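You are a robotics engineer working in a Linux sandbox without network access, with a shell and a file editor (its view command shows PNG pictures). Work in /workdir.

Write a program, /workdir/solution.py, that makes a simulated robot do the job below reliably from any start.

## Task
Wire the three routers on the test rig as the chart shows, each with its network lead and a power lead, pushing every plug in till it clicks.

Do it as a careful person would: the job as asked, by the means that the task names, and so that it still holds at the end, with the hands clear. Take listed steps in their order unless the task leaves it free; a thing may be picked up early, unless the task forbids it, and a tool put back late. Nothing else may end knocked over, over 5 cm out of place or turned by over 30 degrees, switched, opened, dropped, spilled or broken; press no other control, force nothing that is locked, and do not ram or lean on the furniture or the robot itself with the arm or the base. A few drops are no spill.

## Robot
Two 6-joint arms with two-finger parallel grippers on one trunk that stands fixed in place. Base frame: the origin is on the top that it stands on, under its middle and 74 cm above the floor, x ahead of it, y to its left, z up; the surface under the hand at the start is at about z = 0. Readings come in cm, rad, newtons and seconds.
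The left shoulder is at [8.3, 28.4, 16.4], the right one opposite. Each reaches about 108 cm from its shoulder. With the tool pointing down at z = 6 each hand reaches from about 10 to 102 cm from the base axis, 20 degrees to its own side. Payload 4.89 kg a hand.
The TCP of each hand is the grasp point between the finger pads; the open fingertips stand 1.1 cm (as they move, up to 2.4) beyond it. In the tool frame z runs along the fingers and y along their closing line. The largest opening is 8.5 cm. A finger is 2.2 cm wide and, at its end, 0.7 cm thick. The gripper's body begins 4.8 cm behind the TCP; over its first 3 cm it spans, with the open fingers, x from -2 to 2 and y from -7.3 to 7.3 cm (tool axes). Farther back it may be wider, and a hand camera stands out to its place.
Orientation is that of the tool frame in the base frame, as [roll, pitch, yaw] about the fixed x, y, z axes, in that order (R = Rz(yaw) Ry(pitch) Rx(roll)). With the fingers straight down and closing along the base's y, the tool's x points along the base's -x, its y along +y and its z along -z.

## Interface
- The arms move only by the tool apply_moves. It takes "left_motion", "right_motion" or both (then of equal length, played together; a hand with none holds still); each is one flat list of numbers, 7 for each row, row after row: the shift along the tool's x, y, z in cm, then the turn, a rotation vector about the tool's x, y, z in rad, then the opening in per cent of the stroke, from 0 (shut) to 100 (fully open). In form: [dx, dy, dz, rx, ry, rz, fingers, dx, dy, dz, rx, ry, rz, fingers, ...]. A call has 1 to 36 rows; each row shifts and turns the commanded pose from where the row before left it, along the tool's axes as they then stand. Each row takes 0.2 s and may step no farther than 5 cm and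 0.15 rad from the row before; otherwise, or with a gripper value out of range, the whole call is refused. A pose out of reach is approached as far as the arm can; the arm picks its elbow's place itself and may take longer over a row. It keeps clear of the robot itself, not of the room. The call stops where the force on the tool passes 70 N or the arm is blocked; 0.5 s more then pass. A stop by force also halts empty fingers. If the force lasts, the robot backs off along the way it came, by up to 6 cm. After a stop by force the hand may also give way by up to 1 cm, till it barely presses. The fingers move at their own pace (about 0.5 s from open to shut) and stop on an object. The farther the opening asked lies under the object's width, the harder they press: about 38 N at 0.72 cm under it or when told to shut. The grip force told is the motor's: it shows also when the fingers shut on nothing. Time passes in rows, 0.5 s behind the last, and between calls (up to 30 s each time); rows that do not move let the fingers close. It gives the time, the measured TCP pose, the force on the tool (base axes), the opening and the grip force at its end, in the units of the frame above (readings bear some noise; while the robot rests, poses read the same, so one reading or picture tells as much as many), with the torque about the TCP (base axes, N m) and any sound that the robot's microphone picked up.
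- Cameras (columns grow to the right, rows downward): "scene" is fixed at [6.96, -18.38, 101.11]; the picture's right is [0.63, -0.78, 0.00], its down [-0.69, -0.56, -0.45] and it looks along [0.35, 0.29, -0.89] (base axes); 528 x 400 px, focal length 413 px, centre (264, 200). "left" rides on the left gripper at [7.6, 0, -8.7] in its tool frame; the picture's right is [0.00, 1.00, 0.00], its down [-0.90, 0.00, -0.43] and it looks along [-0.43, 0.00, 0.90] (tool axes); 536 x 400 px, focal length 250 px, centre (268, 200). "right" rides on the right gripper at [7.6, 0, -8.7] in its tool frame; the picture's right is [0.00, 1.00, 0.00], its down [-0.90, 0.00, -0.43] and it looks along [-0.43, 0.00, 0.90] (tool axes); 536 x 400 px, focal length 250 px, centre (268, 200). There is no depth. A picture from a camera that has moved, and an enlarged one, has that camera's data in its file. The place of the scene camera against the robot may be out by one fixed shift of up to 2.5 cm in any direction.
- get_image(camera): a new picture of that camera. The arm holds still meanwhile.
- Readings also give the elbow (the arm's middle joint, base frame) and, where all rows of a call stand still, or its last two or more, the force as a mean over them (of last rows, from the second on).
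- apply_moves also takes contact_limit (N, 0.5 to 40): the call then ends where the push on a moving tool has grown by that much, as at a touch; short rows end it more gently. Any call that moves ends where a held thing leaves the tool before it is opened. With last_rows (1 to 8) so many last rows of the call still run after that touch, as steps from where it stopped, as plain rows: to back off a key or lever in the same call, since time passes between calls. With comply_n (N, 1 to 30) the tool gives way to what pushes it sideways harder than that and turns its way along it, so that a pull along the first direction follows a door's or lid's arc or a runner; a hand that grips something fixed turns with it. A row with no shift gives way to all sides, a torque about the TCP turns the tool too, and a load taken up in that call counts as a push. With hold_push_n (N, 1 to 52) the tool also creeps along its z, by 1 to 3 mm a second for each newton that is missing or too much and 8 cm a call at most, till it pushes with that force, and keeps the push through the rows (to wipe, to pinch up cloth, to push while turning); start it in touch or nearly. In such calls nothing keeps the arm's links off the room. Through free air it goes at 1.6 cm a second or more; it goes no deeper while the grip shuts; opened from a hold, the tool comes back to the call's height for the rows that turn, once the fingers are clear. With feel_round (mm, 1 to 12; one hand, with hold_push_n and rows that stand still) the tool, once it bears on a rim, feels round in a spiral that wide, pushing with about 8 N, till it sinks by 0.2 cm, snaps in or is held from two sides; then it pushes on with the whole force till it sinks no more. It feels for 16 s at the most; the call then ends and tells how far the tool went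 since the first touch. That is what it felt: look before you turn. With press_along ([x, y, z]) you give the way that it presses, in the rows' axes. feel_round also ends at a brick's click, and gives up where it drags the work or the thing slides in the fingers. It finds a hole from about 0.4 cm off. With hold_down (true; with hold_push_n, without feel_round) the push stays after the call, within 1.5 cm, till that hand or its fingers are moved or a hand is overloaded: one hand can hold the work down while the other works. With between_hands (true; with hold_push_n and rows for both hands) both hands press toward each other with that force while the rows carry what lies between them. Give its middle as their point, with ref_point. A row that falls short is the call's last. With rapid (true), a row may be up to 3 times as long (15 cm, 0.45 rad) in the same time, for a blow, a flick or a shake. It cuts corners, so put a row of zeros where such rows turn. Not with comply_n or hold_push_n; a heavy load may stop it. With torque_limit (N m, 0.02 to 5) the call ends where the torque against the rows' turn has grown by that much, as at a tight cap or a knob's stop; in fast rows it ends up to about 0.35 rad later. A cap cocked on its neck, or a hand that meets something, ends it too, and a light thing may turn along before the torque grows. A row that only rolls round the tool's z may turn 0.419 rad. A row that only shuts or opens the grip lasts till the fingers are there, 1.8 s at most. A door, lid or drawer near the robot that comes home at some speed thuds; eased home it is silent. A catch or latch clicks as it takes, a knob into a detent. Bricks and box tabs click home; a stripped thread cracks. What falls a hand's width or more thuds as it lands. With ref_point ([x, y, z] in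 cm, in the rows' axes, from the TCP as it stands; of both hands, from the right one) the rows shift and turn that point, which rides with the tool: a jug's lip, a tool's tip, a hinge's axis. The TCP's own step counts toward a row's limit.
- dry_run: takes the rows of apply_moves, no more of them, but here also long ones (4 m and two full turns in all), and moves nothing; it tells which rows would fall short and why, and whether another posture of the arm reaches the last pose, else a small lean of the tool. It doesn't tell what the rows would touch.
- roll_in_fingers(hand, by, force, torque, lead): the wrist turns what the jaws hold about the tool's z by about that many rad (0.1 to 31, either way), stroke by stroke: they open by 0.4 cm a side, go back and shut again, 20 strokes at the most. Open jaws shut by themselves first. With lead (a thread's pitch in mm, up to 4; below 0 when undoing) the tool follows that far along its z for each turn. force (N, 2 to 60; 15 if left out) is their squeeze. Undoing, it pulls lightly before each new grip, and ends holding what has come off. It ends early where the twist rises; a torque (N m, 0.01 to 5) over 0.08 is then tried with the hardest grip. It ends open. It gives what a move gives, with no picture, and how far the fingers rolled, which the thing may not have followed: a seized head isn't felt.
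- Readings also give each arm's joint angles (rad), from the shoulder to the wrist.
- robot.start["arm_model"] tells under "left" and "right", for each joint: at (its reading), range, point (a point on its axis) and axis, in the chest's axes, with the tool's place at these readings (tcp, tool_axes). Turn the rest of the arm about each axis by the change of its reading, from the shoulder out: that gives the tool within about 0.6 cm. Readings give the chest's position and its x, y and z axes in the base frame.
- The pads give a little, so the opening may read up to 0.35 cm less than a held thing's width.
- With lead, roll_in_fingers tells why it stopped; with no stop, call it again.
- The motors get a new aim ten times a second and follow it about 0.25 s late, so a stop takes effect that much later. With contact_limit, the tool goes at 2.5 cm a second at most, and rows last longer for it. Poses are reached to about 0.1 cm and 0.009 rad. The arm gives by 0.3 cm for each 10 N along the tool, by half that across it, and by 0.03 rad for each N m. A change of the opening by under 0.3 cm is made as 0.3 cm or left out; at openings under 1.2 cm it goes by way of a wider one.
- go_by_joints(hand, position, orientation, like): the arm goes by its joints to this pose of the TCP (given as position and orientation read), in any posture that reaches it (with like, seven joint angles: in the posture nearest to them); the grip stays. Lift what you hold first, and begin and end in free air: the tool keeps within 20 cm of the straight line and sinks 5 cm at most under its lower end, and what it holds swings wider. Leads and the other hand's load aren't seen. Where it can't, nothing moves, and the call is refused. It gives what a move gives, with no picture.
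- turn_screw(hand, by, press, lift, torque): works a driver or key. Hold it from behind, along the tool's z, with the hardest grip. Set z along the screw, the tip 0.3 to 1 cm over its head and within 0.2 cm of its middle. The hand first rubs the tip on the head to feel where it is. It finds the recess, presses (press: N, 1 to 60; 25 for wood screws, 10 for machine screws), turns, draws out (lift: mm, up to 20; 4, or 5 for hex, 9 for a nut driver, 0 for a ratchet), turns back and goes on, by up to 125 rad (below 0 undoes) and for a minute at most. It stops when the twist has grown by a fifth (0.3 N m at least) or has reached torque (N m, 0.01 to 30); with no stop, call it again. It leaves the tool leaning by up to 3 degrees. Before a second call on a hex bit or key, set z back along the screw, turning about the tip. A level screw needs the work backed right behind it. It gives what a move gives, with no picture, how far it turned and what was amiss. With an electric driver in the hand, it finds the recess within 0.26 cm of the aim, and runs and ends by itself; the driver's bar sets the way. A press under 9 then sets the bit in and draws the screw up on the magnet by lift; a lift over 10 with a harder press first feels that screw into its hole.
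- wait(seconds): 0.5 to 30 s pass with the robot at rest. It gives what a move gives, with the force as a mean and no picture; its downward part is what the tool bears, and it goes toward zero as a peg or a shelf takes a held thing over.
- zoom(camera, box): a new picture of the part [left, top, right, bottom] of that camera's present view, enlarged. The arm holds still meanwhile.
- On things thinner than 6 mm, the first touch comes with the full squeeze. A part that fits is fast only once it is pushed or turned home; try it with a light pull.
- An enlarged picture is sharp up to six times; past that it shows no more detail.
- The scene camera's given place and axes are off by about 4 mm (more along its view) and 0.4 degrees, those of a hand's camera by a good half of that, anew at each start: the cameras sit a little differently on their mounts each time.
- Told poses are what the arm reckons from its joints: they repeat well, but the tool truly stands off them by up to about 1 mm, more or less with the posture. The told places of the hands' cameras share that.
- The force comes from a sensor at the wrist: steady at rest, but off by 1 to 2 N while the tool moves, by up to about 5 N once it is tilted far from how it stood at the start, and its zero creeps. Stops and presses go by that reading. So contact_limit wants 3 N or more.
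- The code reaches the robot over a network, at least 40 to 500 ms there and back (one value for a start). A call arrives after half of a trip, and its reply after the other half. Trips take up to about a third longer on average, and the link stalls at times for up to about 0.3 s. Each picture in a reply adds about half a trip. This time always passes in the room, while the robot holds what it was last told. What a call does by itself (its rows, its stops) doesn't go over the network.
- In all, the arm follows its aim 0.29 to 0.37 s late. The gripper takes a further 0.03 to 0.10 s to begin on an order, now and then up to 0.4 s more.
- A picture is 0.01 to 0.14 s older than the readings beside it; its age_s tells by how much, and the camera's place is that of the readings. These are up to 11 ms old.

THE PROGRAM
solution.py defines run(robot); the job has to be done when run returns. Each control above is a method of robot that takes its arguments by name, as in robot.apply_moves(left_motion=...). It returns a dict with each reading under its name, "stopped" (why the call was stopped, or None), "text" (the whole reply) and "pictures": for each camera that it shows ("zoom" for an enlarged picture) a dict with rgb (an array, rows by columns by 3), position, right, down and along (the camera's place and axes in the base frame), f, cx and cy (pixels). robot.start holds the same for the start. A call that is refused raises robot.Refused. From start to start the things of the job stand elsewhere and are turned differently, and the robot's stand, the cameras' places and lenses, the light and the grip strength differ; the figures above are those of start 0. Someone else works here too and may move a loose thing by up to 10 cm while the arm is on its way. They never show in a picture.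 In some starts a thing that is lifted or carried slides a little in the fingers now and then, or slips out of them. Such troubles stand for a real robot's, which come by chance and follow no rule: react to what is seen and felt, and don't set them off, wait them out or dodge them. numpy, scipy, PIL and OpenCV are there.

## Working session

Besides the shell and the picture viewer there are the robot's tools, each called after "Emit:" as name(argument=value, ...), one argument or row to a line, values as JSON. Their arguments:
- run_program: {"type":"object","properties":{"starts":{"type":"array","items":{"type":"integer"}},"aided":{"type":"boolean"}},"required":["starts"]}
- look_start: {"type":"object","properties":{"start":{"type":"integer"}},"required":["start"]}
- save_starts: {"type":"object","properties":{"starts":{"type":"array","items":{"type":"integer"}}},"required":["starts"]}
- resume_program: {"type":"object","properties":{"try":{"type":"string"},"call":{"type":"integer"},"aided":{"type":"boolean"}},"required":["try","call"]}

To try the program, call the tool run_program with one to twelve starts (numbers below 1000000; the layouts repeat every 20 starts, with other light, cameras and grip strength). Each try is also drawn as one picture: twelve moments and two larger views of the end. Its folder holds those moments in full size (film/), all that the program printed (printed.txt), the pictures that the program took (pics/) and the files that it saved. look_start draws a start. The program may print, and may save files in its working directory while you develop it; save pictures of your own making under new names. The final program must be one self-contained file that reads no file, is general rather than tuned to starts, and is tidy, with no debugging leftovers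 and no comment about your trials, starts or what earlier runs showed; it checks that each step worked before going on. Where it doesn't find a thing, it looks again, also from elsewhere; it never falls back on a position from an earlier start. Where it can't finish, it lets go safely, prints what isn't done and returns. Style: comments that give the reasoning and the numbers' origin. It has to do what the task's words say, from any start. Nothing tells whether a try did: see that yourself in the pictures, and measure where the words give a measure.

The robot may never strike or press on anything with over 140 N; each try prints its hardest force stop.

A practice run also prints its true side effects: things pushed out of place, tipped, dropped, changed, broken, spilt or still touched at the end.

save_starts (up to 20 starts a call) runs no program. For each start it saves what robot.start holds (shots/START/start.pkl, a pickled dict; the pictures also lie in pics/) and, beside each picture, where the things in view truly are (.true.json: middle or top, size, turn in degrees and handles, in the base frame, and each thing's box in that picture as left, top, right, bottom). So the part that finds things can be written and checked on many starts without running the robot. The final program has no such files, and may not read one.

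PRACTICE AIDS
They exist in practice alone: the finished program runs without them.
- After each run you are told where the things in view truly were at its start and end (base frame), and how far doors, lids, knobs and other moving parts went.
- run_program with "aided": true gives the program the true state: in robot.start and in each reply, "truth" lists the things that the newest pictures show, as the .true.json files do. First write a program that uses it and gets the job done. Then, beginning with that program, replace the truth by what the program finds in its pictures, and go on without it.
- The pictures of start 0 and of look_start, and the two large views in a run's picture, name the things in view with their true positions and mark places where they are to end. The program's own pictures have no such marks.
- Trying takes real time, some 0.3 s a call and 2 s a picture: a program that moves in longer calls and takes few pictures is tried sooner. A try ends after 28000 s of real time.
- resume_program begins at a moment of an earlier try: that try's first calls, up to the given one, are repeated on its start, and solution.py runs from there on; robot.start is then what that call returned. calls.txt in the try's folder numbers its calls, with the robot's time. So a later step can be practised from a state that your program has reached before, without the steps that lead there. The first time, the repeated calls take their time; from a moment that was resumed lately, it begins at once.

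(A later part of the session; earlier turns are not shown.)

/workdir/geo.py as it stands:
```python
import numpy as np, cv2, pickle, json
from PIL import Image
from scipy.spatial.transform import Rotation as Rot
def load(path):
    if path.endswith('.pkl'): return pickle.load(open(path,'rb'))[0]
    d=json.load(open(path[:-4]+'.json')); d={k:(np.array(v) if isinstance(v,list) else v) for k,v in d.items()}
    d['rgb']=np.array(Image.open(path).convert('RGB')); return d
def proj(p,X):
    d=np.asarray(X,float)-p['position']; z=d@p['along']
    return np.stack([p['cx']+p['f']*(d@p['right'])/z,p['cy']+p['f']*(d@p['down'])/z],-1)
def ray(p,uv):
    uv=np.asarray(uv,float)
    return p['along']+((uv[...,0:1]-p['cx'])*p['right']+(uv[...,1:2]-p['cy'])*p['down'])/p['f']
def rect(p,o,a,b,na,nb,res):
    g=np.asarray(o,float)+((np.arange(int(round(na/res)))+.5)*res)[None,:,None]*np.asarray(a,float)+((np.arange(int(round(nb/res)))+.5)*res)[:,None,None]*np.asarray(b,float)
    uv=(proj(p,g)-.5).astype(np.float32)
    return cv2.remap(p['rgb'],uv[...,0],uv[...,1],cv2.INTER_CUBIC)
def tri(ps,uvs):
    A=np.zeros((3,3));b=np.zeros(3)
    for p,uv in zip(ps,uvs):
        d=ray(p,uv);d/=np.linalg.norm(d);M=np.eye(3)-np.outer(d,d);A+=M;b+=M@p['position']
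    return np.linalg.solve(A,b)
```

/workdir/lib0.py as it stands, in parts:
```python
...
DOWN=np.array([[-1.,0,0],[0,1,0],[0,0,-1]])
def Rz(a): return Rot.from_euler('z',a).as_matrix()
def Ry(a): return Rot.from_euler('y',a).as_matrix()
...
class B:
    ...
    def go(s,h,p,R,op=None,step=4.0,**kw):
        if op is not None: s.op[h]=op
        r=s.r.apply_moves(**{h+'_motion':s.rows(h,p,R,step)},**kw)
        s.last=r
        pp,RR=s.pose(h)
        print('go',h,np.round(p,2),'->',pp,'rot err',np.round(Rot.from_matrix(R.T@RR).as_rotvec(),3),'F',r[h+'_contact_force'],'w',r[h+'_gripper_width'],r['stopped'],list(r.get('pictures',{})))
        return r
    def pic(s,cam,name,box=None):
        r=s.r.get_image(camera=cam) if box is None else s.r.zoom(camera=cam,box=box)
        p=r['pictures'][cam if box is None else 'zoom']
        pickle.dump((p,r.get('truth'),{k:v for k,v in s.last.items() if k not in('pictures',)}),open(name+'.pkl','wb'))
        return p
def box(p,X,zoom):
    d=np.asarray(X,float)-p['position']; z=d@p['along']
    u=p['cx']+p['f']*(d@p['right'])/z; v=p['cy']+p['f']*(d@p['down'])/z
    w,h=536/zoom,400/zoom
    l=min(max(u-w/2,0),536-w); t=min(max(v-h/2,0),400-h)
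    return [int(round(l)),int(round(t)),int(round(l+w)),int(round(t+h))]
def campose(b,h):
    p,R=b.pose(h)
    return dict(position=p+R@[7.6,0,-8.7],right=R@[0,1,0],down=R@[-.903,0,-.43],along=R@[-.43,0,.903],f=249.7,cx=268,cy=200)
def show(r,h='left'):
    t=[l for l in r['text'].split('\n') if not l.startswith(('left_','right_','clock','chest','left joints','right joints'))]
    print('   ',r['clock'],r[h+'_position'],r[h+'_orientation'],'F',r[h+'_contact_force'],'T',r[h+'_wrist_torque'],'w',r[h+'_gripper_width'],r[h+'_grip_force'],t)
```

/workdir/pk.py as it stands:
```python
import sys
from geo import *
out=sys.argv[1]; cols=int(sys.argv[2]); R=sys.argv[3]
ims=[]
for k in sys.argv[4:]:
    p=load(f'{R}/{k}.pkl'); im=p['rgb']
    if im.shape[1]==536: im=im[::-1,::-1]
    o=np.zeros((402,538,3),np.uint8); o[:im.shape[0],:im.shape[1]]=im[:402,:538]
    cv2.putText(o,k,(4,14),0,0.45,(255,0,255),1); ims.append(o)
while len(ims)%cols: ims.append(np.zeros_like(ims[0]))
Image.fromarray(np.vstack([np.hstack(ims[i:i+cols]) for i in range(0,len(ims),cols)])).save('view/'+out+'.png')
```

Emit:
resume_program(
  try="010_start0",
  call=59,
  aided=true,
)

```text
start 0: the program ran to its end; ended at 121 s after 38 calls; force stops 0; side effects: rig black a lead a is still touched; picture: runs/011_start0/film.png
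truly, at the start (base frame, cm): yellow network lead middle [38.4, 18.8, 1.7]; yellow network plug middle [38.4, 36.0, 2.0], turned 0.0 degrees; yellow network plug middle [38.4, 1.5, 2.0], turned -180.0 degrees; green network lead middle [35.2, -1.3, 1.7]; green network plug middle [35.2, 17.5, 2.0], turned 0.0 degrees; green network plug middle [35.2, -20.0, 2.0], turned -180.0 degrees; red network lead middle [32.0, 5.7, 1.7]; red network plug middle [32.0, 35.5, 2.0], turned 0.0 degrees; red network plug middle [32.0, -24.0, 2.0], turned -180.0 degrees; black power lead middle [28.7, 10.8, 1.6]; black power plug middle [28.8, 36.8, 2.0], turned 0.0 degrees; black power plug middle [28.8, -15.3, 2.0], turned 180.0 degrees; black power lead middle [25.5, 0.7, 1.6]; black power plug middle [25.6, 26.8, 2.0], turned 0.0 degrees; black power plug middle [25.6, -25.3, 2.0], turned 180.0 degrees; black power lead middle [22.6, 7.8, 1.6]
truly, at the end (base frame, cm): yellow network lead middle [36.8, 24.4, 2.6]; yellow network plug middle [44.2, 35.6, 4.8], turned -91.0 degrees; yellow network plug middle [37.9, 7.7, 2.0], turned -170.0 degrees; green network lead middle [35.3, -1.2, 1.7]; green network plug middle [35.3, 17.6, 2.0], turned 0.0 degrees; green network plug middle [35.3, -20.0, 2.0], turned 180.0 degrees; red network lead middle [32.1, 5.8, 1.7]; red network plug middle [32.2, 35.5, 2.0], turned 0.0 degrees; red network plug middle [32.0, -24.0, 2.0], turned 180.0 degrees; black power lead middle [30.8, 11.5, 2.2]; black power plug middle [41.6, 31.2, 4.7], turned -90.0 degrees; black power plug middle [28.9, -14.2, 2.0], turned -180.0 degrees; black power lead middle [25.6, 0.8, 1.6]; black power plug middle [25.8, 26.9, 2.0], turned 0.0 degrees; black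 power lead middle [22.7, 7.8, 1.6]; black power plug middle [22.8, 33.9, 2.0], turned 0.0 degrees
manded pose now lies on the row's line, as far along as the tool got []
PROBE 43.3 1.1 [43.33, 33.66, 6.75]
go left [43.3 33.2  6.7] -> [43.3  33.21  6.74] rot err [0.001 0.002 0.004] F [-0.4, 0.4, 0.3] w 0.0 None []
go left [42.2 33.2  8.7] -> [42.21 33.21  8.63] rot err [ 0.002 -0.    -0.008] F [-0.5, 0.4, 0.3] w 0.0 None []
go left [42.2 33.2  6.7] -> [42.18 33.16  6.69] rot err [-0.004 -0.002  0.002] F [0.1, 0.3, 0.4] w 0.0 None []
go left [42.2 34.6  6.7] -> [42.22 33.69  6.67] rot err [-0.004 -0.002  0.001] F [-0.6, -0.2, 0.5] w 0.0 stopped in row 12 (left hand): the force on the tool changed by as much as was asked; the commanded pose now lies on the row's line, as far along as the tool got []
PROBE 42.2 1.1 [42.22, 33.69, 6.67]
go left [42.2 33.2  6.7] -> [42.17 33.22  6.76] rot err [-0.004 -0.002  0.001] F [0.0, -0.1, 0.4] w 0.0 None []
go left [41.9 33.2  8.7] -> [41.94 33.17  8.65] rot err [0.002 0.004 0.001] F [-0.2, 0.3, -0.3] w 0.0 None []
go left [41.9 33.2  6.7] -> [41.88 33.19  6.77] rot err [ 0.004 -0.002  0.   ] F [-0.6, -0.3, 1.0] w 0.0 None []
go left [41.9 34.6  6.7] -> [41.87 34.26  6.75] rot err [0.002 0.002 0.002] F [-0.2, -1.3, 0.2] w 0.0 stopped in row 21 (left hand): the force on the tool changed by as much as was asked; the commanded pose now lies on the row's line, as far along as the tool got []
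PROBE 41.9 1.1 [41.87, 34.26, 6.75]
go left [41.9 33.2  6.7] -> [41.9  33.24  6.66] rot err [0.001 0.002 0.002] F [-0.6, 0.1, 0.0] w 0.0 None []
go left [40 33 12] -> [39.97 32.99 12.02] rot err [-0.005 -0.005  0.002] F [-0.1, -0.4, 0.1] w 2.41 None []
go left [29.  36.8 12. ] -> [28.98 36.71 11.95] rot err [ 0.004  0.003 -0.007] F [0.2, -0.2, 0.3] w 2.41 None []
go left [29.  36.7  4.1] -> [28.96 36.7   4.21] rot err [-0.007 -0.004  0.001] F [0.0, 0.2, 0.6] w 2.41 None []
    110.6 [28.94, 36.73, 4.18] [3.14, -0.002, -1.574] F [0.1, 0.2, 0.4] T [-0.04, -0.02, 0.0] w 1.2 38.0 []
go left [29.  36.7 11. ] -> [29.05 36.64 10.96] rot err [-0.004 -0.002  0.003] F [-0.2, -0.4, -0.1] w 1.2 None []
go left [38.   31.15  9.  ] -> [38.06 31.21  9.01] rot err [-0.    -0.002 -0.002] F [-0.8, -0.3, 0.3] w 1.2 None []
go left [41.5  31.15  6.9 ] -> [41.45 31.24  6.87] rot err [-0.    -0.002 -0.004] F [-0.9, -0.2, 0.3] w 1.2 None []
go right [39  5 20] -> [39.    5.06 20.02] rot err [ 0.004 -0.    -0.003] F [-0.1, -2.2, -1.2] w 8.52 None []
go right [39 15 12] -> [38.95 14.97 12.03] rot err [-0.001  0.004  0.   ] F [-0.1, -1.8, -1.2] w 8.52 None []
```

```bash
cd /workdir; grep PROBE runs/011_start0/printed.txt | cut -c1-200;  python3 pk.py a 2 runs/011_start0 c0 c1 c2 c3
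```

```text
PROBE 43.3 0.3 [43.3, 34.26, 7.54]
PROBE 43.3 0.55 [43.34, 34.27, 7.28]
PROBE 43.3 0.8 [43.31, 33.78, 7.05]
PROBE 43.3 1.1 [43.33, 33.66, 6.75]
PROBE 42.2 1.1 [42.22, 33.69, 6.67]
PROBE 41.9 1.1 [41.87, 34.26, 6.75]
```

View /workdir/view/a.png

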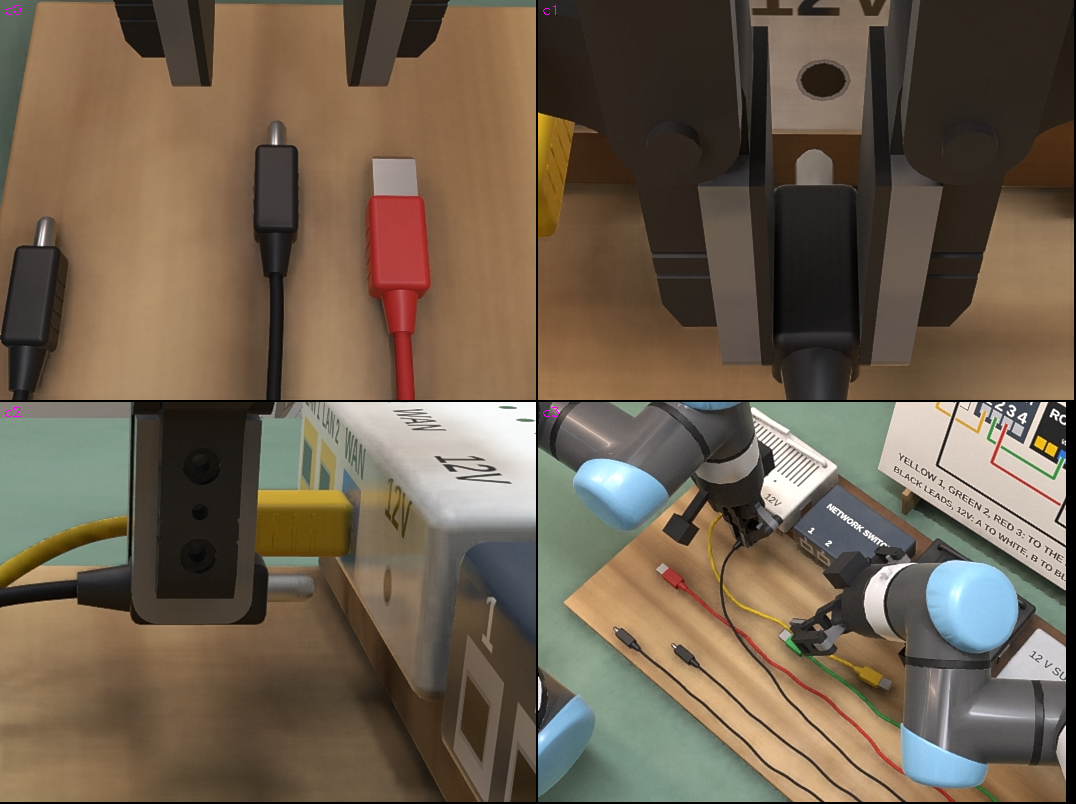

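```bash
cd /workdir; cat lib0.py > solution.py; cat >> solution.py <<'E'
def tr(r,name='black power plug'):
    print('      ',[(t['centre'],t['yaw'],t['tilt']) for t in r['truth'] if t['name']==name][:1])
def run(robot):
    b=B(robot)
    b.last=robot.wait(seconds=0.5)
    b.op['left']=0
    r=b.go('left',[42.7,31.1,6.98],DOWN); tr(r)
    b.pic('left','c1',box(campose(b,'left'),[43,31.15,4.8],4))
    for i in range(18):
        r=robot.apply_moves(left_motion=[-0.1,0,0,0,0,0,0]); show(r); tr(r)
        if r['left_contact_force'][0]<-17: break
    b.pic('right','c2',box(campose(b,'right'),[43,31.15,4.8],6))
E
```

```text
(no output)
```

Emit:
resume_program(
  try="011_start0",
  call=97,
  aided=true,
)

```text
start 0: the program ran to its end; ended at 138 s after 21 calls; force stops 0; side effects: rig black a lead a is still touched; picture: runs/012_start0/film.png
truly, at the start (base frame, cm): yellow network lead middle [38.4, 18.8, 1.7]; yellow network plug middle [38.4, 36.0, 2.0], turned 0.0 degrees; yellow network plug middle [38.4, 1.5, 2.0], turned -180.0 degrees; green network lead middle [35.2, -1.3, 1.7]; green network plug middle [35.2, 17.5, 2.0], turned 0.0 degrees; green network plug middle [35.2, -20.0, 2.0], turned -180.0 degrees; red network lead middle [32.0, 5.7, 1.7]; red network plug middle [32.0, 35.5, 2.0], turned 0.0 degrees; red network plug middle [32.0, -24.0, 2.0], turned -180.0 degrees; black power lead middle [28.7, 10.8, 1.6]; black power plug middle [28.8, 36.8, 2.0], turned 0.0 degrees; black power plug middle [28.8, -15.3, 2.0], turned 180.0 degrees; black power lead middle [25.5, 0.7, 1.6]; black power plug middle [25.6, 26.8, 2.0], turned 0.0 degrees; black power plug middle [25.6, -25.3, 2.0], turned 180.0 degrees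; black power lead middle [22.6, 7.8, 1.6]
truly, at the end (base frame, cm): yellow network lead middle [36.7, 24.4, 2.6]; yellow network plug middle [44.2, 35.6, 4.8], turned -91.0 degrees; yellow network plug middle [37.9, 7.7, 2.0], turned -171.0 degrees; green network lead middle [35.3, -1.2, 1.7]; green network plug middle [35.3, 17.6, 2.0], turned 0.0 degrees; green network plug middle [35.3, -20.0, 2.0], turned 180.0 degrees; red network lead middle [32.1, 5.8, 1.7]; red network plug middle [32.2, 35.5, 2.0], turned 0.0 degrees; red network plug middle [32.0, -24.0, 2.0], turned 180.0 degrees; black power lead middle [31.9, 11.8, 2.3]; black power plug middle [44.0, 31.1, 4.8], turned -90.0 degrees; black power plug middle [28.9, -13.7, 2.0], turned -180.0 degrees; black power lead middle [25.6, 0.8, 1.6]; black power plug middle [25.8, 26.9, 2.0], turned 0.0 degrees; black power lead middle [22.7, 7.8, 1.6]; black power plug middle [22.8, 33.9, 2.0], turned 0.0 degrees
5, 31.04, 6.98] [3.141, 0.002, -3.138] F [-0.5, -0.3, -0.1] T [0.01, -0.09, 0.0] w 1.2 37.6 []
       [([43.0, 31.1, 4.8], -90.0, 90)]
    124.6 [42.9, 31.07, 6.97] [3.14, 0.0, -3.136] F [-1.0, 0.3, -1.9] T [0.03, -0.02, 0.01] w 1.2 38.0 []
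       [([43.1, 31.1, 4.8], -90.0, 90)]
    125.5 [42.96, 31.08, 6.97] [3.141, 0.0, -3.138] F [-2.3, 0.6, 0.2] T [0.02, 0.02, 0.01] w 1.2 37.6 []
       [([43.1, 31.1, 4.8], -90.0, 90)]
    126.4 [43.05, 31.07, 6.98] [3.14, -0.003, 3.14] F [-4.4, 1.3, 1.0] T [0.01, 0.0, 0.02] w 1.2 37.6 []
       [([43.2, 31.1, 4.8], -90.0, 90)]
    127.3 [43.07, 31.08, 6.99] [3.14, -0.007, 3.138] F [-4.8, 1.1, -0.9] T [-0.02, 0.03, 0.02] w 1.2 37.8 []
       [([43.2, 31.1, 4.8], -90.0, 90)]
    128.2 [43.17, 31.1, 6.98] [3.14, -0.007, 3.138] F [-8.1, 1.5, 2.0] T [0.03, 0.02, 0.03] w 1.2 37.7 []
       [([43.3, 31.1, 4.8], -90.0, 90)]
    129.1 [43.2, 31.1, 6.98] [3.14, -0.009, 3.138] F [-9.9, 1.5, 2.9] T [0.04, 0.06, 0.04] w 1.2 38.1 []
       [([43.3, 31.1, 4.8], -90.0, 89)]
    129.9 [43.3, 31.08, 6.96] [3.14, -0.007, 3.138] F [-8.8, 1.3, 2.4] T [0.06, 0.05, 0.04] w 1.2 38.1 []
       [([43.4, 31.1, 4.8], -90.0, 90)]
    130.8 [43.34, 31.08, 6.96] [3.14, -0.009, 3.138] F [-10.0, 1.7, 2.7] T [0.02, 0.06, 0.04] w 1.2 38.2 []
       [([43.5, 31.1, 4.8], -90.0, 89)]
    131.7 [43.39, 31.07, 6.97] [3.138, -0.012, 3.138] F [-13.5, 1.9, 3.3] T [0.07, 0.05, 0.04] w 1.2 37.8 []
       [([43.5, 31.1, 4.8], -90.0, 89)]
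    132.6 [43.43, 31.07, 6.97] [3.138, -0.014, 3.138] F [-14.9, 2.5, 3.4] T [0.02, 0.07, 0.05] w 1.2 38.4 []
       [([43.6, 31.1, 4.8], -90.0, 89)]
    133.5 [43.47, 31.1, 6.99] [3.14, -0.016, 3.137] F [-16.6, 0.6, 4.0] T [0.01, 0.15, 0.0] w 1.2 38.2 []
       [([43.6, 31.1, 4.8], -90.0, 89)]
    134.4 [43.84, 31.09, 6.99] [3.138, -0.009, 3.138] F [-8.7, 2.4, 1.1] T [0.01, 0.03, 0.04] w 1.2 37.3 ['heard: snap']
       [([44.0, 31.1, 4.8], -90.0, 90)]
    135.3 [43.86, 31.09, 6.99] [3.138, -0.01, 3.138] F [-11.6, 1.8, 2.1] T [0.04, 0.0, 0.02] w 1.2 37.5 []
       [([44.0, 31.1, 4.8], -90.0, 89)]
    136.2 [43.86, 31.09, 6.99] [3.14, -0.012, 3.137] F [-14.3, 0.0, 3.3] T [0.0, 0.03, 0.0] w 1.2 38.5 []
       [([44.0, 31.1, 4.8], -90.0, 89)]
    137.0 [43.87, 31.09, 7.0] [3.14, -0.012, 3.138] F [-16.3, 2.7, 3.9] T [-0.02, 0.07, 0.03] w 1.2 38.0 []
       [([44.0, 31.1, 4.8], -90.0, 89)]
    137.9 [43.87, 31.09, 7.0] [3.138, -0.016, 3.138] F [-21.0, 3.4, 5.1] T [0.01, 0.02, 0.04] w 1.2 37.4 []
       [([44.0, 31.1, 4.8], -90.0, 89)]
```

```bash
cd /workdir; cat >> lib0.py <<'E'
class C:
    """tracks the commanded pose"""
    def __init__(s,robot,h,op):
        s.r=robot; s.h=h; s.op=op; r=robot.wait(seconds=0.5); s.p=np.array(r[h+'_position']); s.R=Rot.from_euler('xyz',r[h+'_orientation']).as_matrix()
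    def go(s,p,R,step=4.0,still=0,**kw):
        p=np.array(p,float); rv=Rot.from_matrix(s.R.T@R).as_rotvec()
        n=int(max(1,np.ceil(np.linalg.norm(p-s.p)/step),np.ceil(np.linalg.norm(rv)/0.14)))
        out=[];Rc=s.R
        for i in range(n):
            out+= list(Rc.T@((p-s.p)/n))+list(rv/n)+[s.op]; Rc=Rc@Rot.from_rotvec(rv/n).as_matrix()
        out+=([0]*6+[s.op])*still
        r=s.r.apply_moves(**{s.h+'_motion':[float(v) for v in out]},**kw)
        if r['stopped']:
            d=p-s.p; t=(np.array(r[s.h+'_position'])-s.p)@d/(d@d); p=s.p+t*d
        s.p,s.R=p,R
        return r
E
cat lib0.py > solution.py; cat >> solution.py <<'E'
def run(robot):
    c=C(robot,'left',0)
    y0,z0=31.09,6.98
    for dy,dz,pit in [(0,0,0),(.15,0,0),(.25,0,0),(.35,0,0),(-.15,0,0),(-.25,0,0),(-.35,0,0),(0,.15,0),(0,.25,0),(0,.35,0),(0,-.15,0),(0,-.25,0),(0,-.35,0)]:
        r0=c.go([42.3,y0+dy,z0+dz],DOWN)
        r=c.go([43.6,y0+dy,z0+dz],DOWN,step=0.1,contact_limit=7)
        print(dy,dz,np.round(np.array(r0['left_position'])-[42.3,y0,z0],2),'->',np.round(np.array(r['left_position'])-[0,y0,z0],2),r['left_contact_force'])
        c.go([42.3,y0+dy,z0+dz],DOWN,step=0.3)
    c.go([42.7,y0+.3,z0+.3],DOWN)
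    r=robot.apply_moves(left_motion=[0]*7*3,hold_push_n=20,feel_round=6,press_along=[-1,0,0]); show(r)
    r=robot.wait(seconds=0.5); show(r)
    r=robot.apply_moves(left_motion=[0]*7*3); show(r)
E
```

```text
(no output)
```

Emit:
resume_program(
  try="011_start0",
  call=97,
)

```text
start 0: the program ran to its end; ended at 197 s after 44 calls; force stops 0; side effects: rig black a lead a is still touched; picture: runs/013_start0/film.png
truly, at the start (base frame, cm): yellow network lead middle [38.4, 18.8, 1.7]; yellow network plug middle [38.4, 36.0, 2.0], turned 0.0 degrees; yellow network plug middle [38.4, 1.5, 2.0], turned -180.0 degrees; green network lead middle [35.2, -1.3, 1.7]; green network plug middle [35.2, 17.5, 2.0], turned 0.0 degrees; green network plug middle [35.2, -20.0, 2.0], turned -180.0 degrees; red network lead middle [32.0, 5.7, 1.7]; red network plug middle [32.0, 35.5, 2.0], turned 0.0 degrees; red network plug middle [32.0, -24.0, 2.0], turned -180.0 degrees; black power lead middle [28.7, 10.8, 1.6]; black power plug middle [28.8, 36.8, 2.0], turned 0.0 degrees; black power plug middle [28.8, -15.3, 2.0], turned 180.0 degrees; black power lead middle [25.5, 0.7, 1.6]; black power plug middle [25.6, 26.8, 2.0], turned 0.0 degrees; black power plug middle [25.6, -25.3, 2.0], turned 180.0 degrees; black power lead middle [22.6, 7.8, 1.6]
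truly, at the end (base frame, cm): yellow network lead middle [36.7, 24.3, 2.6]; yellow network plug middle [44.3, 35.6, 4.8], turned -89.0 degrees; yellow network plug middle [38.0, 7.7, 2.0], turned -171.0 degrees; green network lead middle [35.3, -1.2, 1.7]; green network plug middle [35.3, 17.6, 2.0], turned -1.0 degrees; green network plug middle [35.3, -19.9, 2.0], turned -180.0 degrees; red network lead middle [32.1, 5.8, 1.7]; red network plug middle [32.3, 35.6, 2.0], turned -1.0 degrees; red network plug middle [32.0, -23.9, 2.0], turned 180.0 degrees; black power lead middle [31.9, 11.9, 2.4]; black power plug middle [44.1, 31.1, 5.0], turned -90.0 degrees; black power plug middle [28.9, -13.6, 2.0], turned -180.0 degrees; black power lead middle [25.6, 0.8, 1.6]; black power plug middle [25.8, 26.9, 2.0], turned -1.0 degrees; black power lead middle [22.7, 7.8, 1.6]; black power plug middle [22.8, 33.9, 2.0], turned 0.0 degrees
0 0 [-0.01 -0.03 -0.02] -> [ 4.313e+01  0.000e+00 -4.000e-02] [-2.5, 0.8, 0.3]
0.15 0 [-0.03  0.09  0.01] -> [43.02  0.    0.  ] [-1.8, -0.9, 0.8]
0.25 0 [0.01 0.21 0.01] -> [4.288e+01 1.700e-01 2.000e-02] [-0.5, 0.2, 0.0]
0.35 0 [0.04 0.32 0.05] -> [ 4.297e+01  2.300e-01 -1.000e-02] [-0.9, -0.2, -0.1]
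-0.15 0 [ 0.02 -0.22  0.05] -> [ 4.295e+01 -4.000e-02 -2.000e-02] [-1.7, 2.0, 0.2]
-0.25 0 [ 0.   -0.34  0.03] -> [ 4.293e+01 -2.800e-01 -4.000e-02] [-0.7, 0.1, -0.3]
-0.35 0 [ 0.   -0.43  0.04] -> [ 4.292e+01 -4.200e-01 -2.000e-02] [-1.1, -0.3, 0.2]
0 0.15 [-0.04 -0.02  0.21] -> [ 4.291e+01 -4.000e-02  3.000e-02] [-2.2, 2.3, -1.4]
0 0.25 [ 0.03 -0.05  0.3 ] -> [ 4.3e+01 -1.0e-02  6.0e-02] [-0.9, 0.2, -2.0]
0 0.35 [-0.01 -0.06  0.43] -> [43.02 -0.06  0.25] [-2.1, -0.4, -1.8]
0 -0.15 [ 0.02 -0.03 -0.16] -> [ 4.302e+01  0.000e+00 -3.000e-02] [-4.1, 0.5, 5.2]
0 -0.25 [-0.01 -0.02 -0.26] -> [43.06 -0.06 -0.18] [-1.0, 0.2, 0.3]
0 -0.35 [ 0.03 -0.05 -0.3 ] -> [42.97 -0.06 -0.34] [-0.8, 0.0, 0.1]
    194.8 [44.11, 31.13, 7.15] [-3.129, -0.093, 3.136] F [-2.6, 0.6, -0.6] T [-0.04, -0.07, -0.03] w 1.2 37.6 ['the left tool went since the first touch: [1.1, -0.22, -0.17]', 'heard: snap', 'stopped in row 3 (left hand): it sank and bears again, or is held from two sides; the commanded pose is now the measured one']
    195.9 [44.1, 31.13, 7.15] [-3.128, -0.091, 3.138] F [-2.0, 0.5, -0.6] T [-0.05, -0.12, -0.03] w 1.2 38.0 []
    197.2 [44.1, 31.13, 7.15] [-3.128, -0.091, 3.138] F [-2.2, 0.5, -0.4] T [-0.06, -0.14, -0.03] w 1.2 37.5 []
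```

```bash
cd /workdir; python3 - <<'E'
import pickle,numpy as np
from scipy.spatial.transform import Rotation as Rot
for s in range(20):
    d=pickle.load(open(f'shots/{s}/start.pkl','rb'))
    o=[]
    for h in ['left','right']:
        R=Rot.from_euler('xyz',d[h+'_orientation']).as_matrix(); p=d['pictures'][h]
        o.append((np.round(R.T@(p['position']-d[h+'_position']),2),np.round(R.T@p['along'],3)))
    if s in(0,5,13): print(s,d['left_orientation'],d['right_orientation'],d['right_joint angles'],o)
E
cat lib0.py > solution.py; cat >> solution.py <<'E'
def txt(r): return [l for l in r['text'].split('\n') if not l.startswith(('left_','right_','clock','chest'))]
def run(robot):
    L=C(robot,'left',100); Rr=C(robot,'right',100)
    for c,sg in ((L,1),(Rr,-1)):
        c.go([c.p[0],c.p[1],37],c.R)
        c.go([36,sg*45,37],DOWN)
    def dry(c,wps):
        out=[];p,R=c.p,c.R
        for q,S in wps:
            out+=list(R.T@(np.array(q)-p))+list(Rot.from_matrix(R.T@S).as_rotvec())+[30]; p,R=np.array(q,float),S
        return robot.dry_run(**{c.h+'_motion':[float(v) for v in out]})
    first=True
    for c in (L,Rr):
      for sg in (1,-1):
        for x in (17,20,23,26,29):
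            line=[]
            for y in (10,15,20,25,30,35,40,45):
                S=Rz(sg*np.pi/2)@DOWN
                r=dry(c,[([33,sg*y,25],DOWN),([x,sg*y,15],S),([x,sg*y,4],S)])
                t=r['text']
                if first or (x==20 and y==35): print(r if first else t); first=False
                line.append(t[:12])
            print(c.h,sg,x,line)
    r=L.go([25,36,10],Ry(-0.7)@DOWN); print(txt(r),r['left_position'])
    r=L.go(L.p,L.R); print(txt(r),r['left_position'])
E
```

```text
0 [-3.141, 0.0, 3.141] [3.141, 0.001, -3.142] [0.309, 0.159, 0.0, 1.569, 1.726, 1.571, 0.309] [(array([ 7.54, -0.04, -8.69]), array([-0.431,  0.001,  0.903])), (array([ 7.56, -0.02, -8.66]), array([-0.429,  0.   ,  0.903]))]
5 [3.141, 0.0, -3.141] [3.142, 0.0, -3.141] [0.126, -0.044, 0.0, 1.578, 1.534, 1.571, 0.126] [(array([ 7.59,  0.05, -8.73]), array([-0.429, -0.003,  0.903])), (array([ 7.54,  0.  , -8.71]), array([-0.429, -0.001,  0.903]))]
13 [-3.142, 0.0, 3.141] [3.141, -0.002, -3.14] [-1.642, -0.67, 0.0, 1.998, 1.328, 1.573, -1.644] [(array([ 7.55,  0.04, -8.7 ]), array([-0.432, -0.001,  0.902])), (array([ 7.54, -0.01, -8.64]), array([-0.432, -0.001,  0.902]))]
```

Emit:
run_program(
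  starts=[13],
  aided=true,
)

```text
start 13: the program ran to its end; ended at 71 s after 168 calls; force stops 0; side effects: none; picture: runs/014_start13/film.png
truly, at the start (base frame, cm): yellow network lead middle [33.0, 0.1, 1.7]; yellow network plug middle [32.9, 17.4, 2.0], turned 1.0 degrees; yellow network plug middle [33.2, -17.1, 2.0], turned -179.0 degrees; green network lead middle [30.0, -19.9, 1.7]; green network plug middle [29.8, -1.1, 2.0], turned 1.0 degrees; green network plug middle [30.2, -38.6, 2.0], turned -179.0 degrees; red network lead middle [26.8, -12.9, 1.7]; red network plug middle [26.5, 16.8, 2.0], turned 1.0 degrees; red network plug middle [27.0, -42.7, 2.0], turned -179.0 degrees; black power lead middle [23.4, -7.9, 1.6]; black power plug middle [23.3, 18.1, 2.0], turned 1.0 degrees; black power plug middle [23.7, -34.0, 2.0], turned -179.0 degrees; black power lead middle [20.3, -18.0, 1.6]; black power plug middle [20.1, 8.1, 2.0], turned 1.0 degrees; black power plug middle [20.6, -44.1, 2.0], turned -179.0 degrees; black power lead middle [17.3, -11.0, 1.6]
truly, at the end (base frame, cm): yellow network lead middle [33.0, 0.1, 1.7]; yellow network plug middle [32.9, 17.4, 2.0], turned 1.0 degrees; yellow network plug middle [33.2, -17.1, 2.0], turned -179.0 degrees; green network lead middle [30.0, -19.9, 1.7]; green network plug middle [29.8, -1.1, 2.0], turned 1.0 degrees; green network plug middle [30.2, -38.6, 2.0], turned -179.0 degrees; red network lead middle [26.8, -12.9, 1.7]; red network plug middle [27.0, -42.7, 2.0], turned -179.0 degrees; black power lead middle [23.4, -7.9, 1.6]; black power plug middle [23.7, -34.0, 2.0], turned -179.0 degrees; black power lead middle [20.3, -18.0, 1.6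]; black power plug middle [20.6, -44.1, 2.0], turned -179.0 degrees; black power lead middle [17.3, -11.0, 1.6]; black power plug middle [17.5, -37.1, 2.0], turned -179.0 degrees
 'every row is', 'left hand wo', 'left hand wo', 'left hand wo', 'left hand wo', 'left hand wo']
left -1 26 ['every row is', 'every row is', 'every row is', 'left hand wo', 'left hand wo', 'left hand wo', 'left hand wo', 'left hand wo']
left -1 29 ['every row is', 'every row is', 'every row is', 'every row is', 'left hand wo', 'left hand wo', 'left hand wo', 'left hand wo']
right 1 17 ['every row is', 'every row is', 'right hand w', 'right hand w', 'right hand w', 'right hand w', 'right hand w', 'right hand w']
right hand would fall short: row 1, 2, 3 (row 1: the arm would meet the other arm; short by 0.7 cm and 0.0 rad; no clear posture reaches the last pose from here)
right 1 20 ['every row is', 'every row is', 'right hand w', 'right hand w', 'right hand w', 'right hand w', 'right hand w', 'right hand w']
right 1 23 ['every row is', 'every row is', 'every row is', 'right hand w', 'right hand w', 'right hand w', 'right hand w', 'right hand w']
right 1 26 ['every row is', 'every row is', 'every row is', 'right hand w', 'right hand w', 'right hand w', 'right hand w', 'right hand w']
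right 1 29 ['every row is', 'every row is', 'every row is', 'every row is', 'right hand w', 'right hand w', 'right hand w', 'right hand w']
right -1 17 ['every row is', 'every row is', 'every row is', 'right hand w', 'right hand w', 'right hand w', 'right hand w', 'right hand w']
right hand would fall short: row 2, 3 (row 2: the arm would meet the robot's body; short by 3.9 cm and 0.367 rad; no clear posture reaches the last pose from here; it does with the tool turned by [0.0, 0.524, 0.0] rad about the base axes)
right -1 20 ['every row is', 'every row is', 'every row is', 'right hand w', 'right hand w', 'right hand w', 'right hand w', 'right hand w']
right -1 23 ['every row is', 'every row is', 'every row is', 'every row is', 'right hand w', 'right hand w', 'right hand w', 'right hand w']
right -1 26 ['every row is', 'every row is', 'every row is', 'every row is', 'right hand w', 'right hand w', 'right hand w', 'right hand w']
right -1 29 ['every row is', 'every row is', 'every row is', 'every row is', 'every row is', 'every row is', 'right hand w', 'right hand w']
["left hand out of reach, approached as far as the arm can: row 5 (row 5: the arm would meet the robot's body; short by 1.3 cm and 0.035 rad)", "left joints allow a turn about the tool's z of: [0.524, 0.0]"] [29.58, 39.76, 21.24]
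["left joints allow a turn about the tool's z of: [0.524, 0.0]"] [29.55, 39.78, 21.28]
```

```bash
cd /workdir; sed -e "s/'every row is'/ok/g; s/'left hand wo'/--/g; s/'right hand w'/--/g" runs/014_start13/printed.txt | cut -c1-300 | head -28
```

```text
{'stopped': None, 'text': 'every row is in reach', 'every row is in reach': '', 'truth': [{'name': 'yellow network lead', 'centre': [33.0, 0.1, 1.7], 'corners': [[32.9, 15.1, 2.0], [33.1, -14.9, 2.0], [33.1, -14.9, 2.0], [32.9, 15.1, 2.0]], 'top_z': 2.0}, {'name': 'yellow network plug', 'centre': [3
left 1 17 [ok, ok, ok, --, --, --, --, --]
left hand would fall short: row 2, 3 (row 2: the arm would meet the robot's body; short by 4.0 cm and 0.384 rad; no clear posture reaches the last pose from here; it does with the tool turned by [0.0, 0.524, 0.0] rad about the base axes)
left 1 20 [ok, ok, ok, --, --, --, --, --]
left 1 23 [ok, ok, ok, ok, --, --, --, --]
left 1 26 [ok, ok, ok, ok, --, --, --, --]
left 1 29 [ok, ok, ok, ok, ok, ok, --, --]
left -1 17 [ok, ok, --, --, --, --, --, --]
left hand would fall short: row 1, 2, 3 (row 1: the arm would meet the other arm; short by 0.6 cm and 0.0 rad; no clear posture reaches the last pose from here)
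left -1 20 [ok, ok, --, --, --, --, --, --]
left -1 23 [ok, ok, ok, --, --, --, --, --]
left -1 26 [ok, ok, ok, --, --, --, --, --]
left -1 29 [ok, ok, ok, ok, --, --, --, --]
right 1 17 [ok, ok, --, --, --, --, --, --]
right hand would fall short: row 1, 2, 3 (row 1: the arm would meet the other arm; short by 0.7 cm and 0.0 rad; no clear posture reaches the last pose from here)
right 1 20 [ok, ok, --, --, --, --, --, --]
right 1 23 [ok, ok, ok, --, --, --, --, --]
right 1 26 [ok, ok, ok, --, --, --, --, --]
right 1 29 [ok, ok, ok, ok, --, --, --, --]
right -1 17 [ok, ok, ok, --, --, --, --, --]
right hand would fall short: row 2, 3 (row 2: the arm would meet the robot's body; short by 3.9 cm and 0.367 rad; no clear posture reaches the last pose from here; it does with the tool turned by [0.0, 0.524, 0.0] rad about the base axes)
right -1 20 [ok, ok, ok, --, --, --, --, --]
right -1 23 [ok, ok, ok, ok, --, --, --, --]
right -1 26 [ok, ok, ok, ok, --, --, --, --]
right -1 29 [ok, ok, ok, ok, ok, ok, --, --]
["left hand out of reach, approached as far as the arm can: row 5 (row 5: the arm would meet the robot's body; short by 1.3 cm and 0.035 rad)", "left joints allow a turn about the tool's z of: [0.524, 0.0]"] [29.58, 39.76, 21.24]
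["left joints allow a turn about the tool's z of: [0.524, 0.0]"] [29.55, 39.78, 21.28]
```

View /workdir/runs/014_start13/film.png

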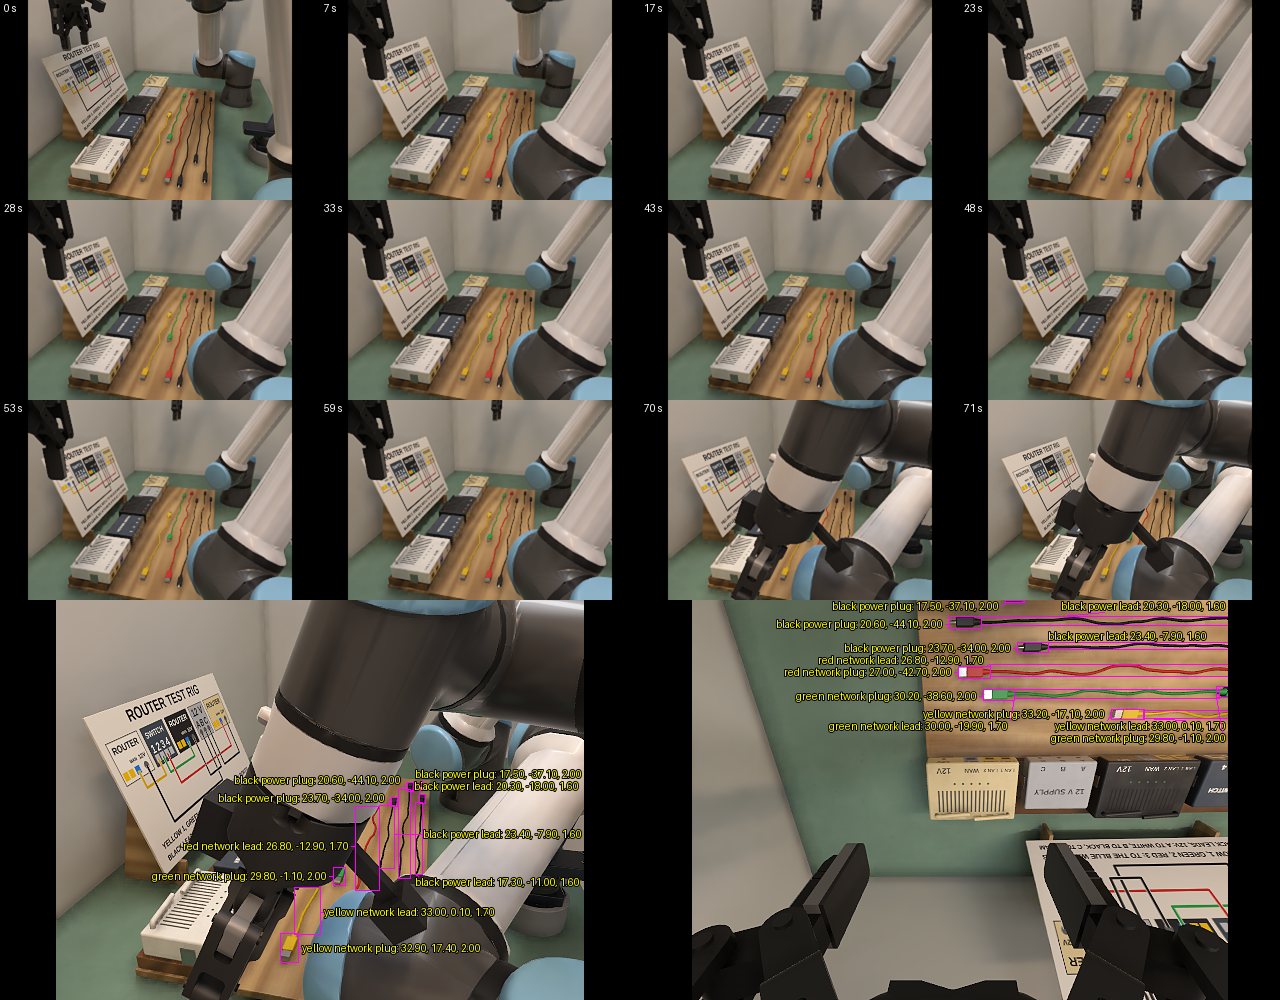

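```bash
cd /workdir; cat lib0.py > solution.py; cat >> solution.py <<'E'
def run(robot):
    L=C(robot,'left',100); Rr=C(robot,'right',100)
    for c,sg in ((L,1),(Rr,-1)):
        c.go([c.p[0],c.p[1],37],c.R)
        c.go([36,sg*45,37],DOWN)
    L.go([31,0,24],Ry(-0.45)@DOWN,still=1); robot.get_image(camera='left')
    L.go([35,18,28],Ry(0.25)@DOWN,still=1); robot.get_image(camera='left'); robot.zoom(camera='left',box=[89,0,447,267])
    L.go([36,45,37],DOWN)
    Rr.go([35,-22,28],Ry(0.25)@DOWN,still=1); robot.get_image(camera='right'); robot.zoom(camera='right',box=[89,0,447,267])
E
```

```text
(no output)
```

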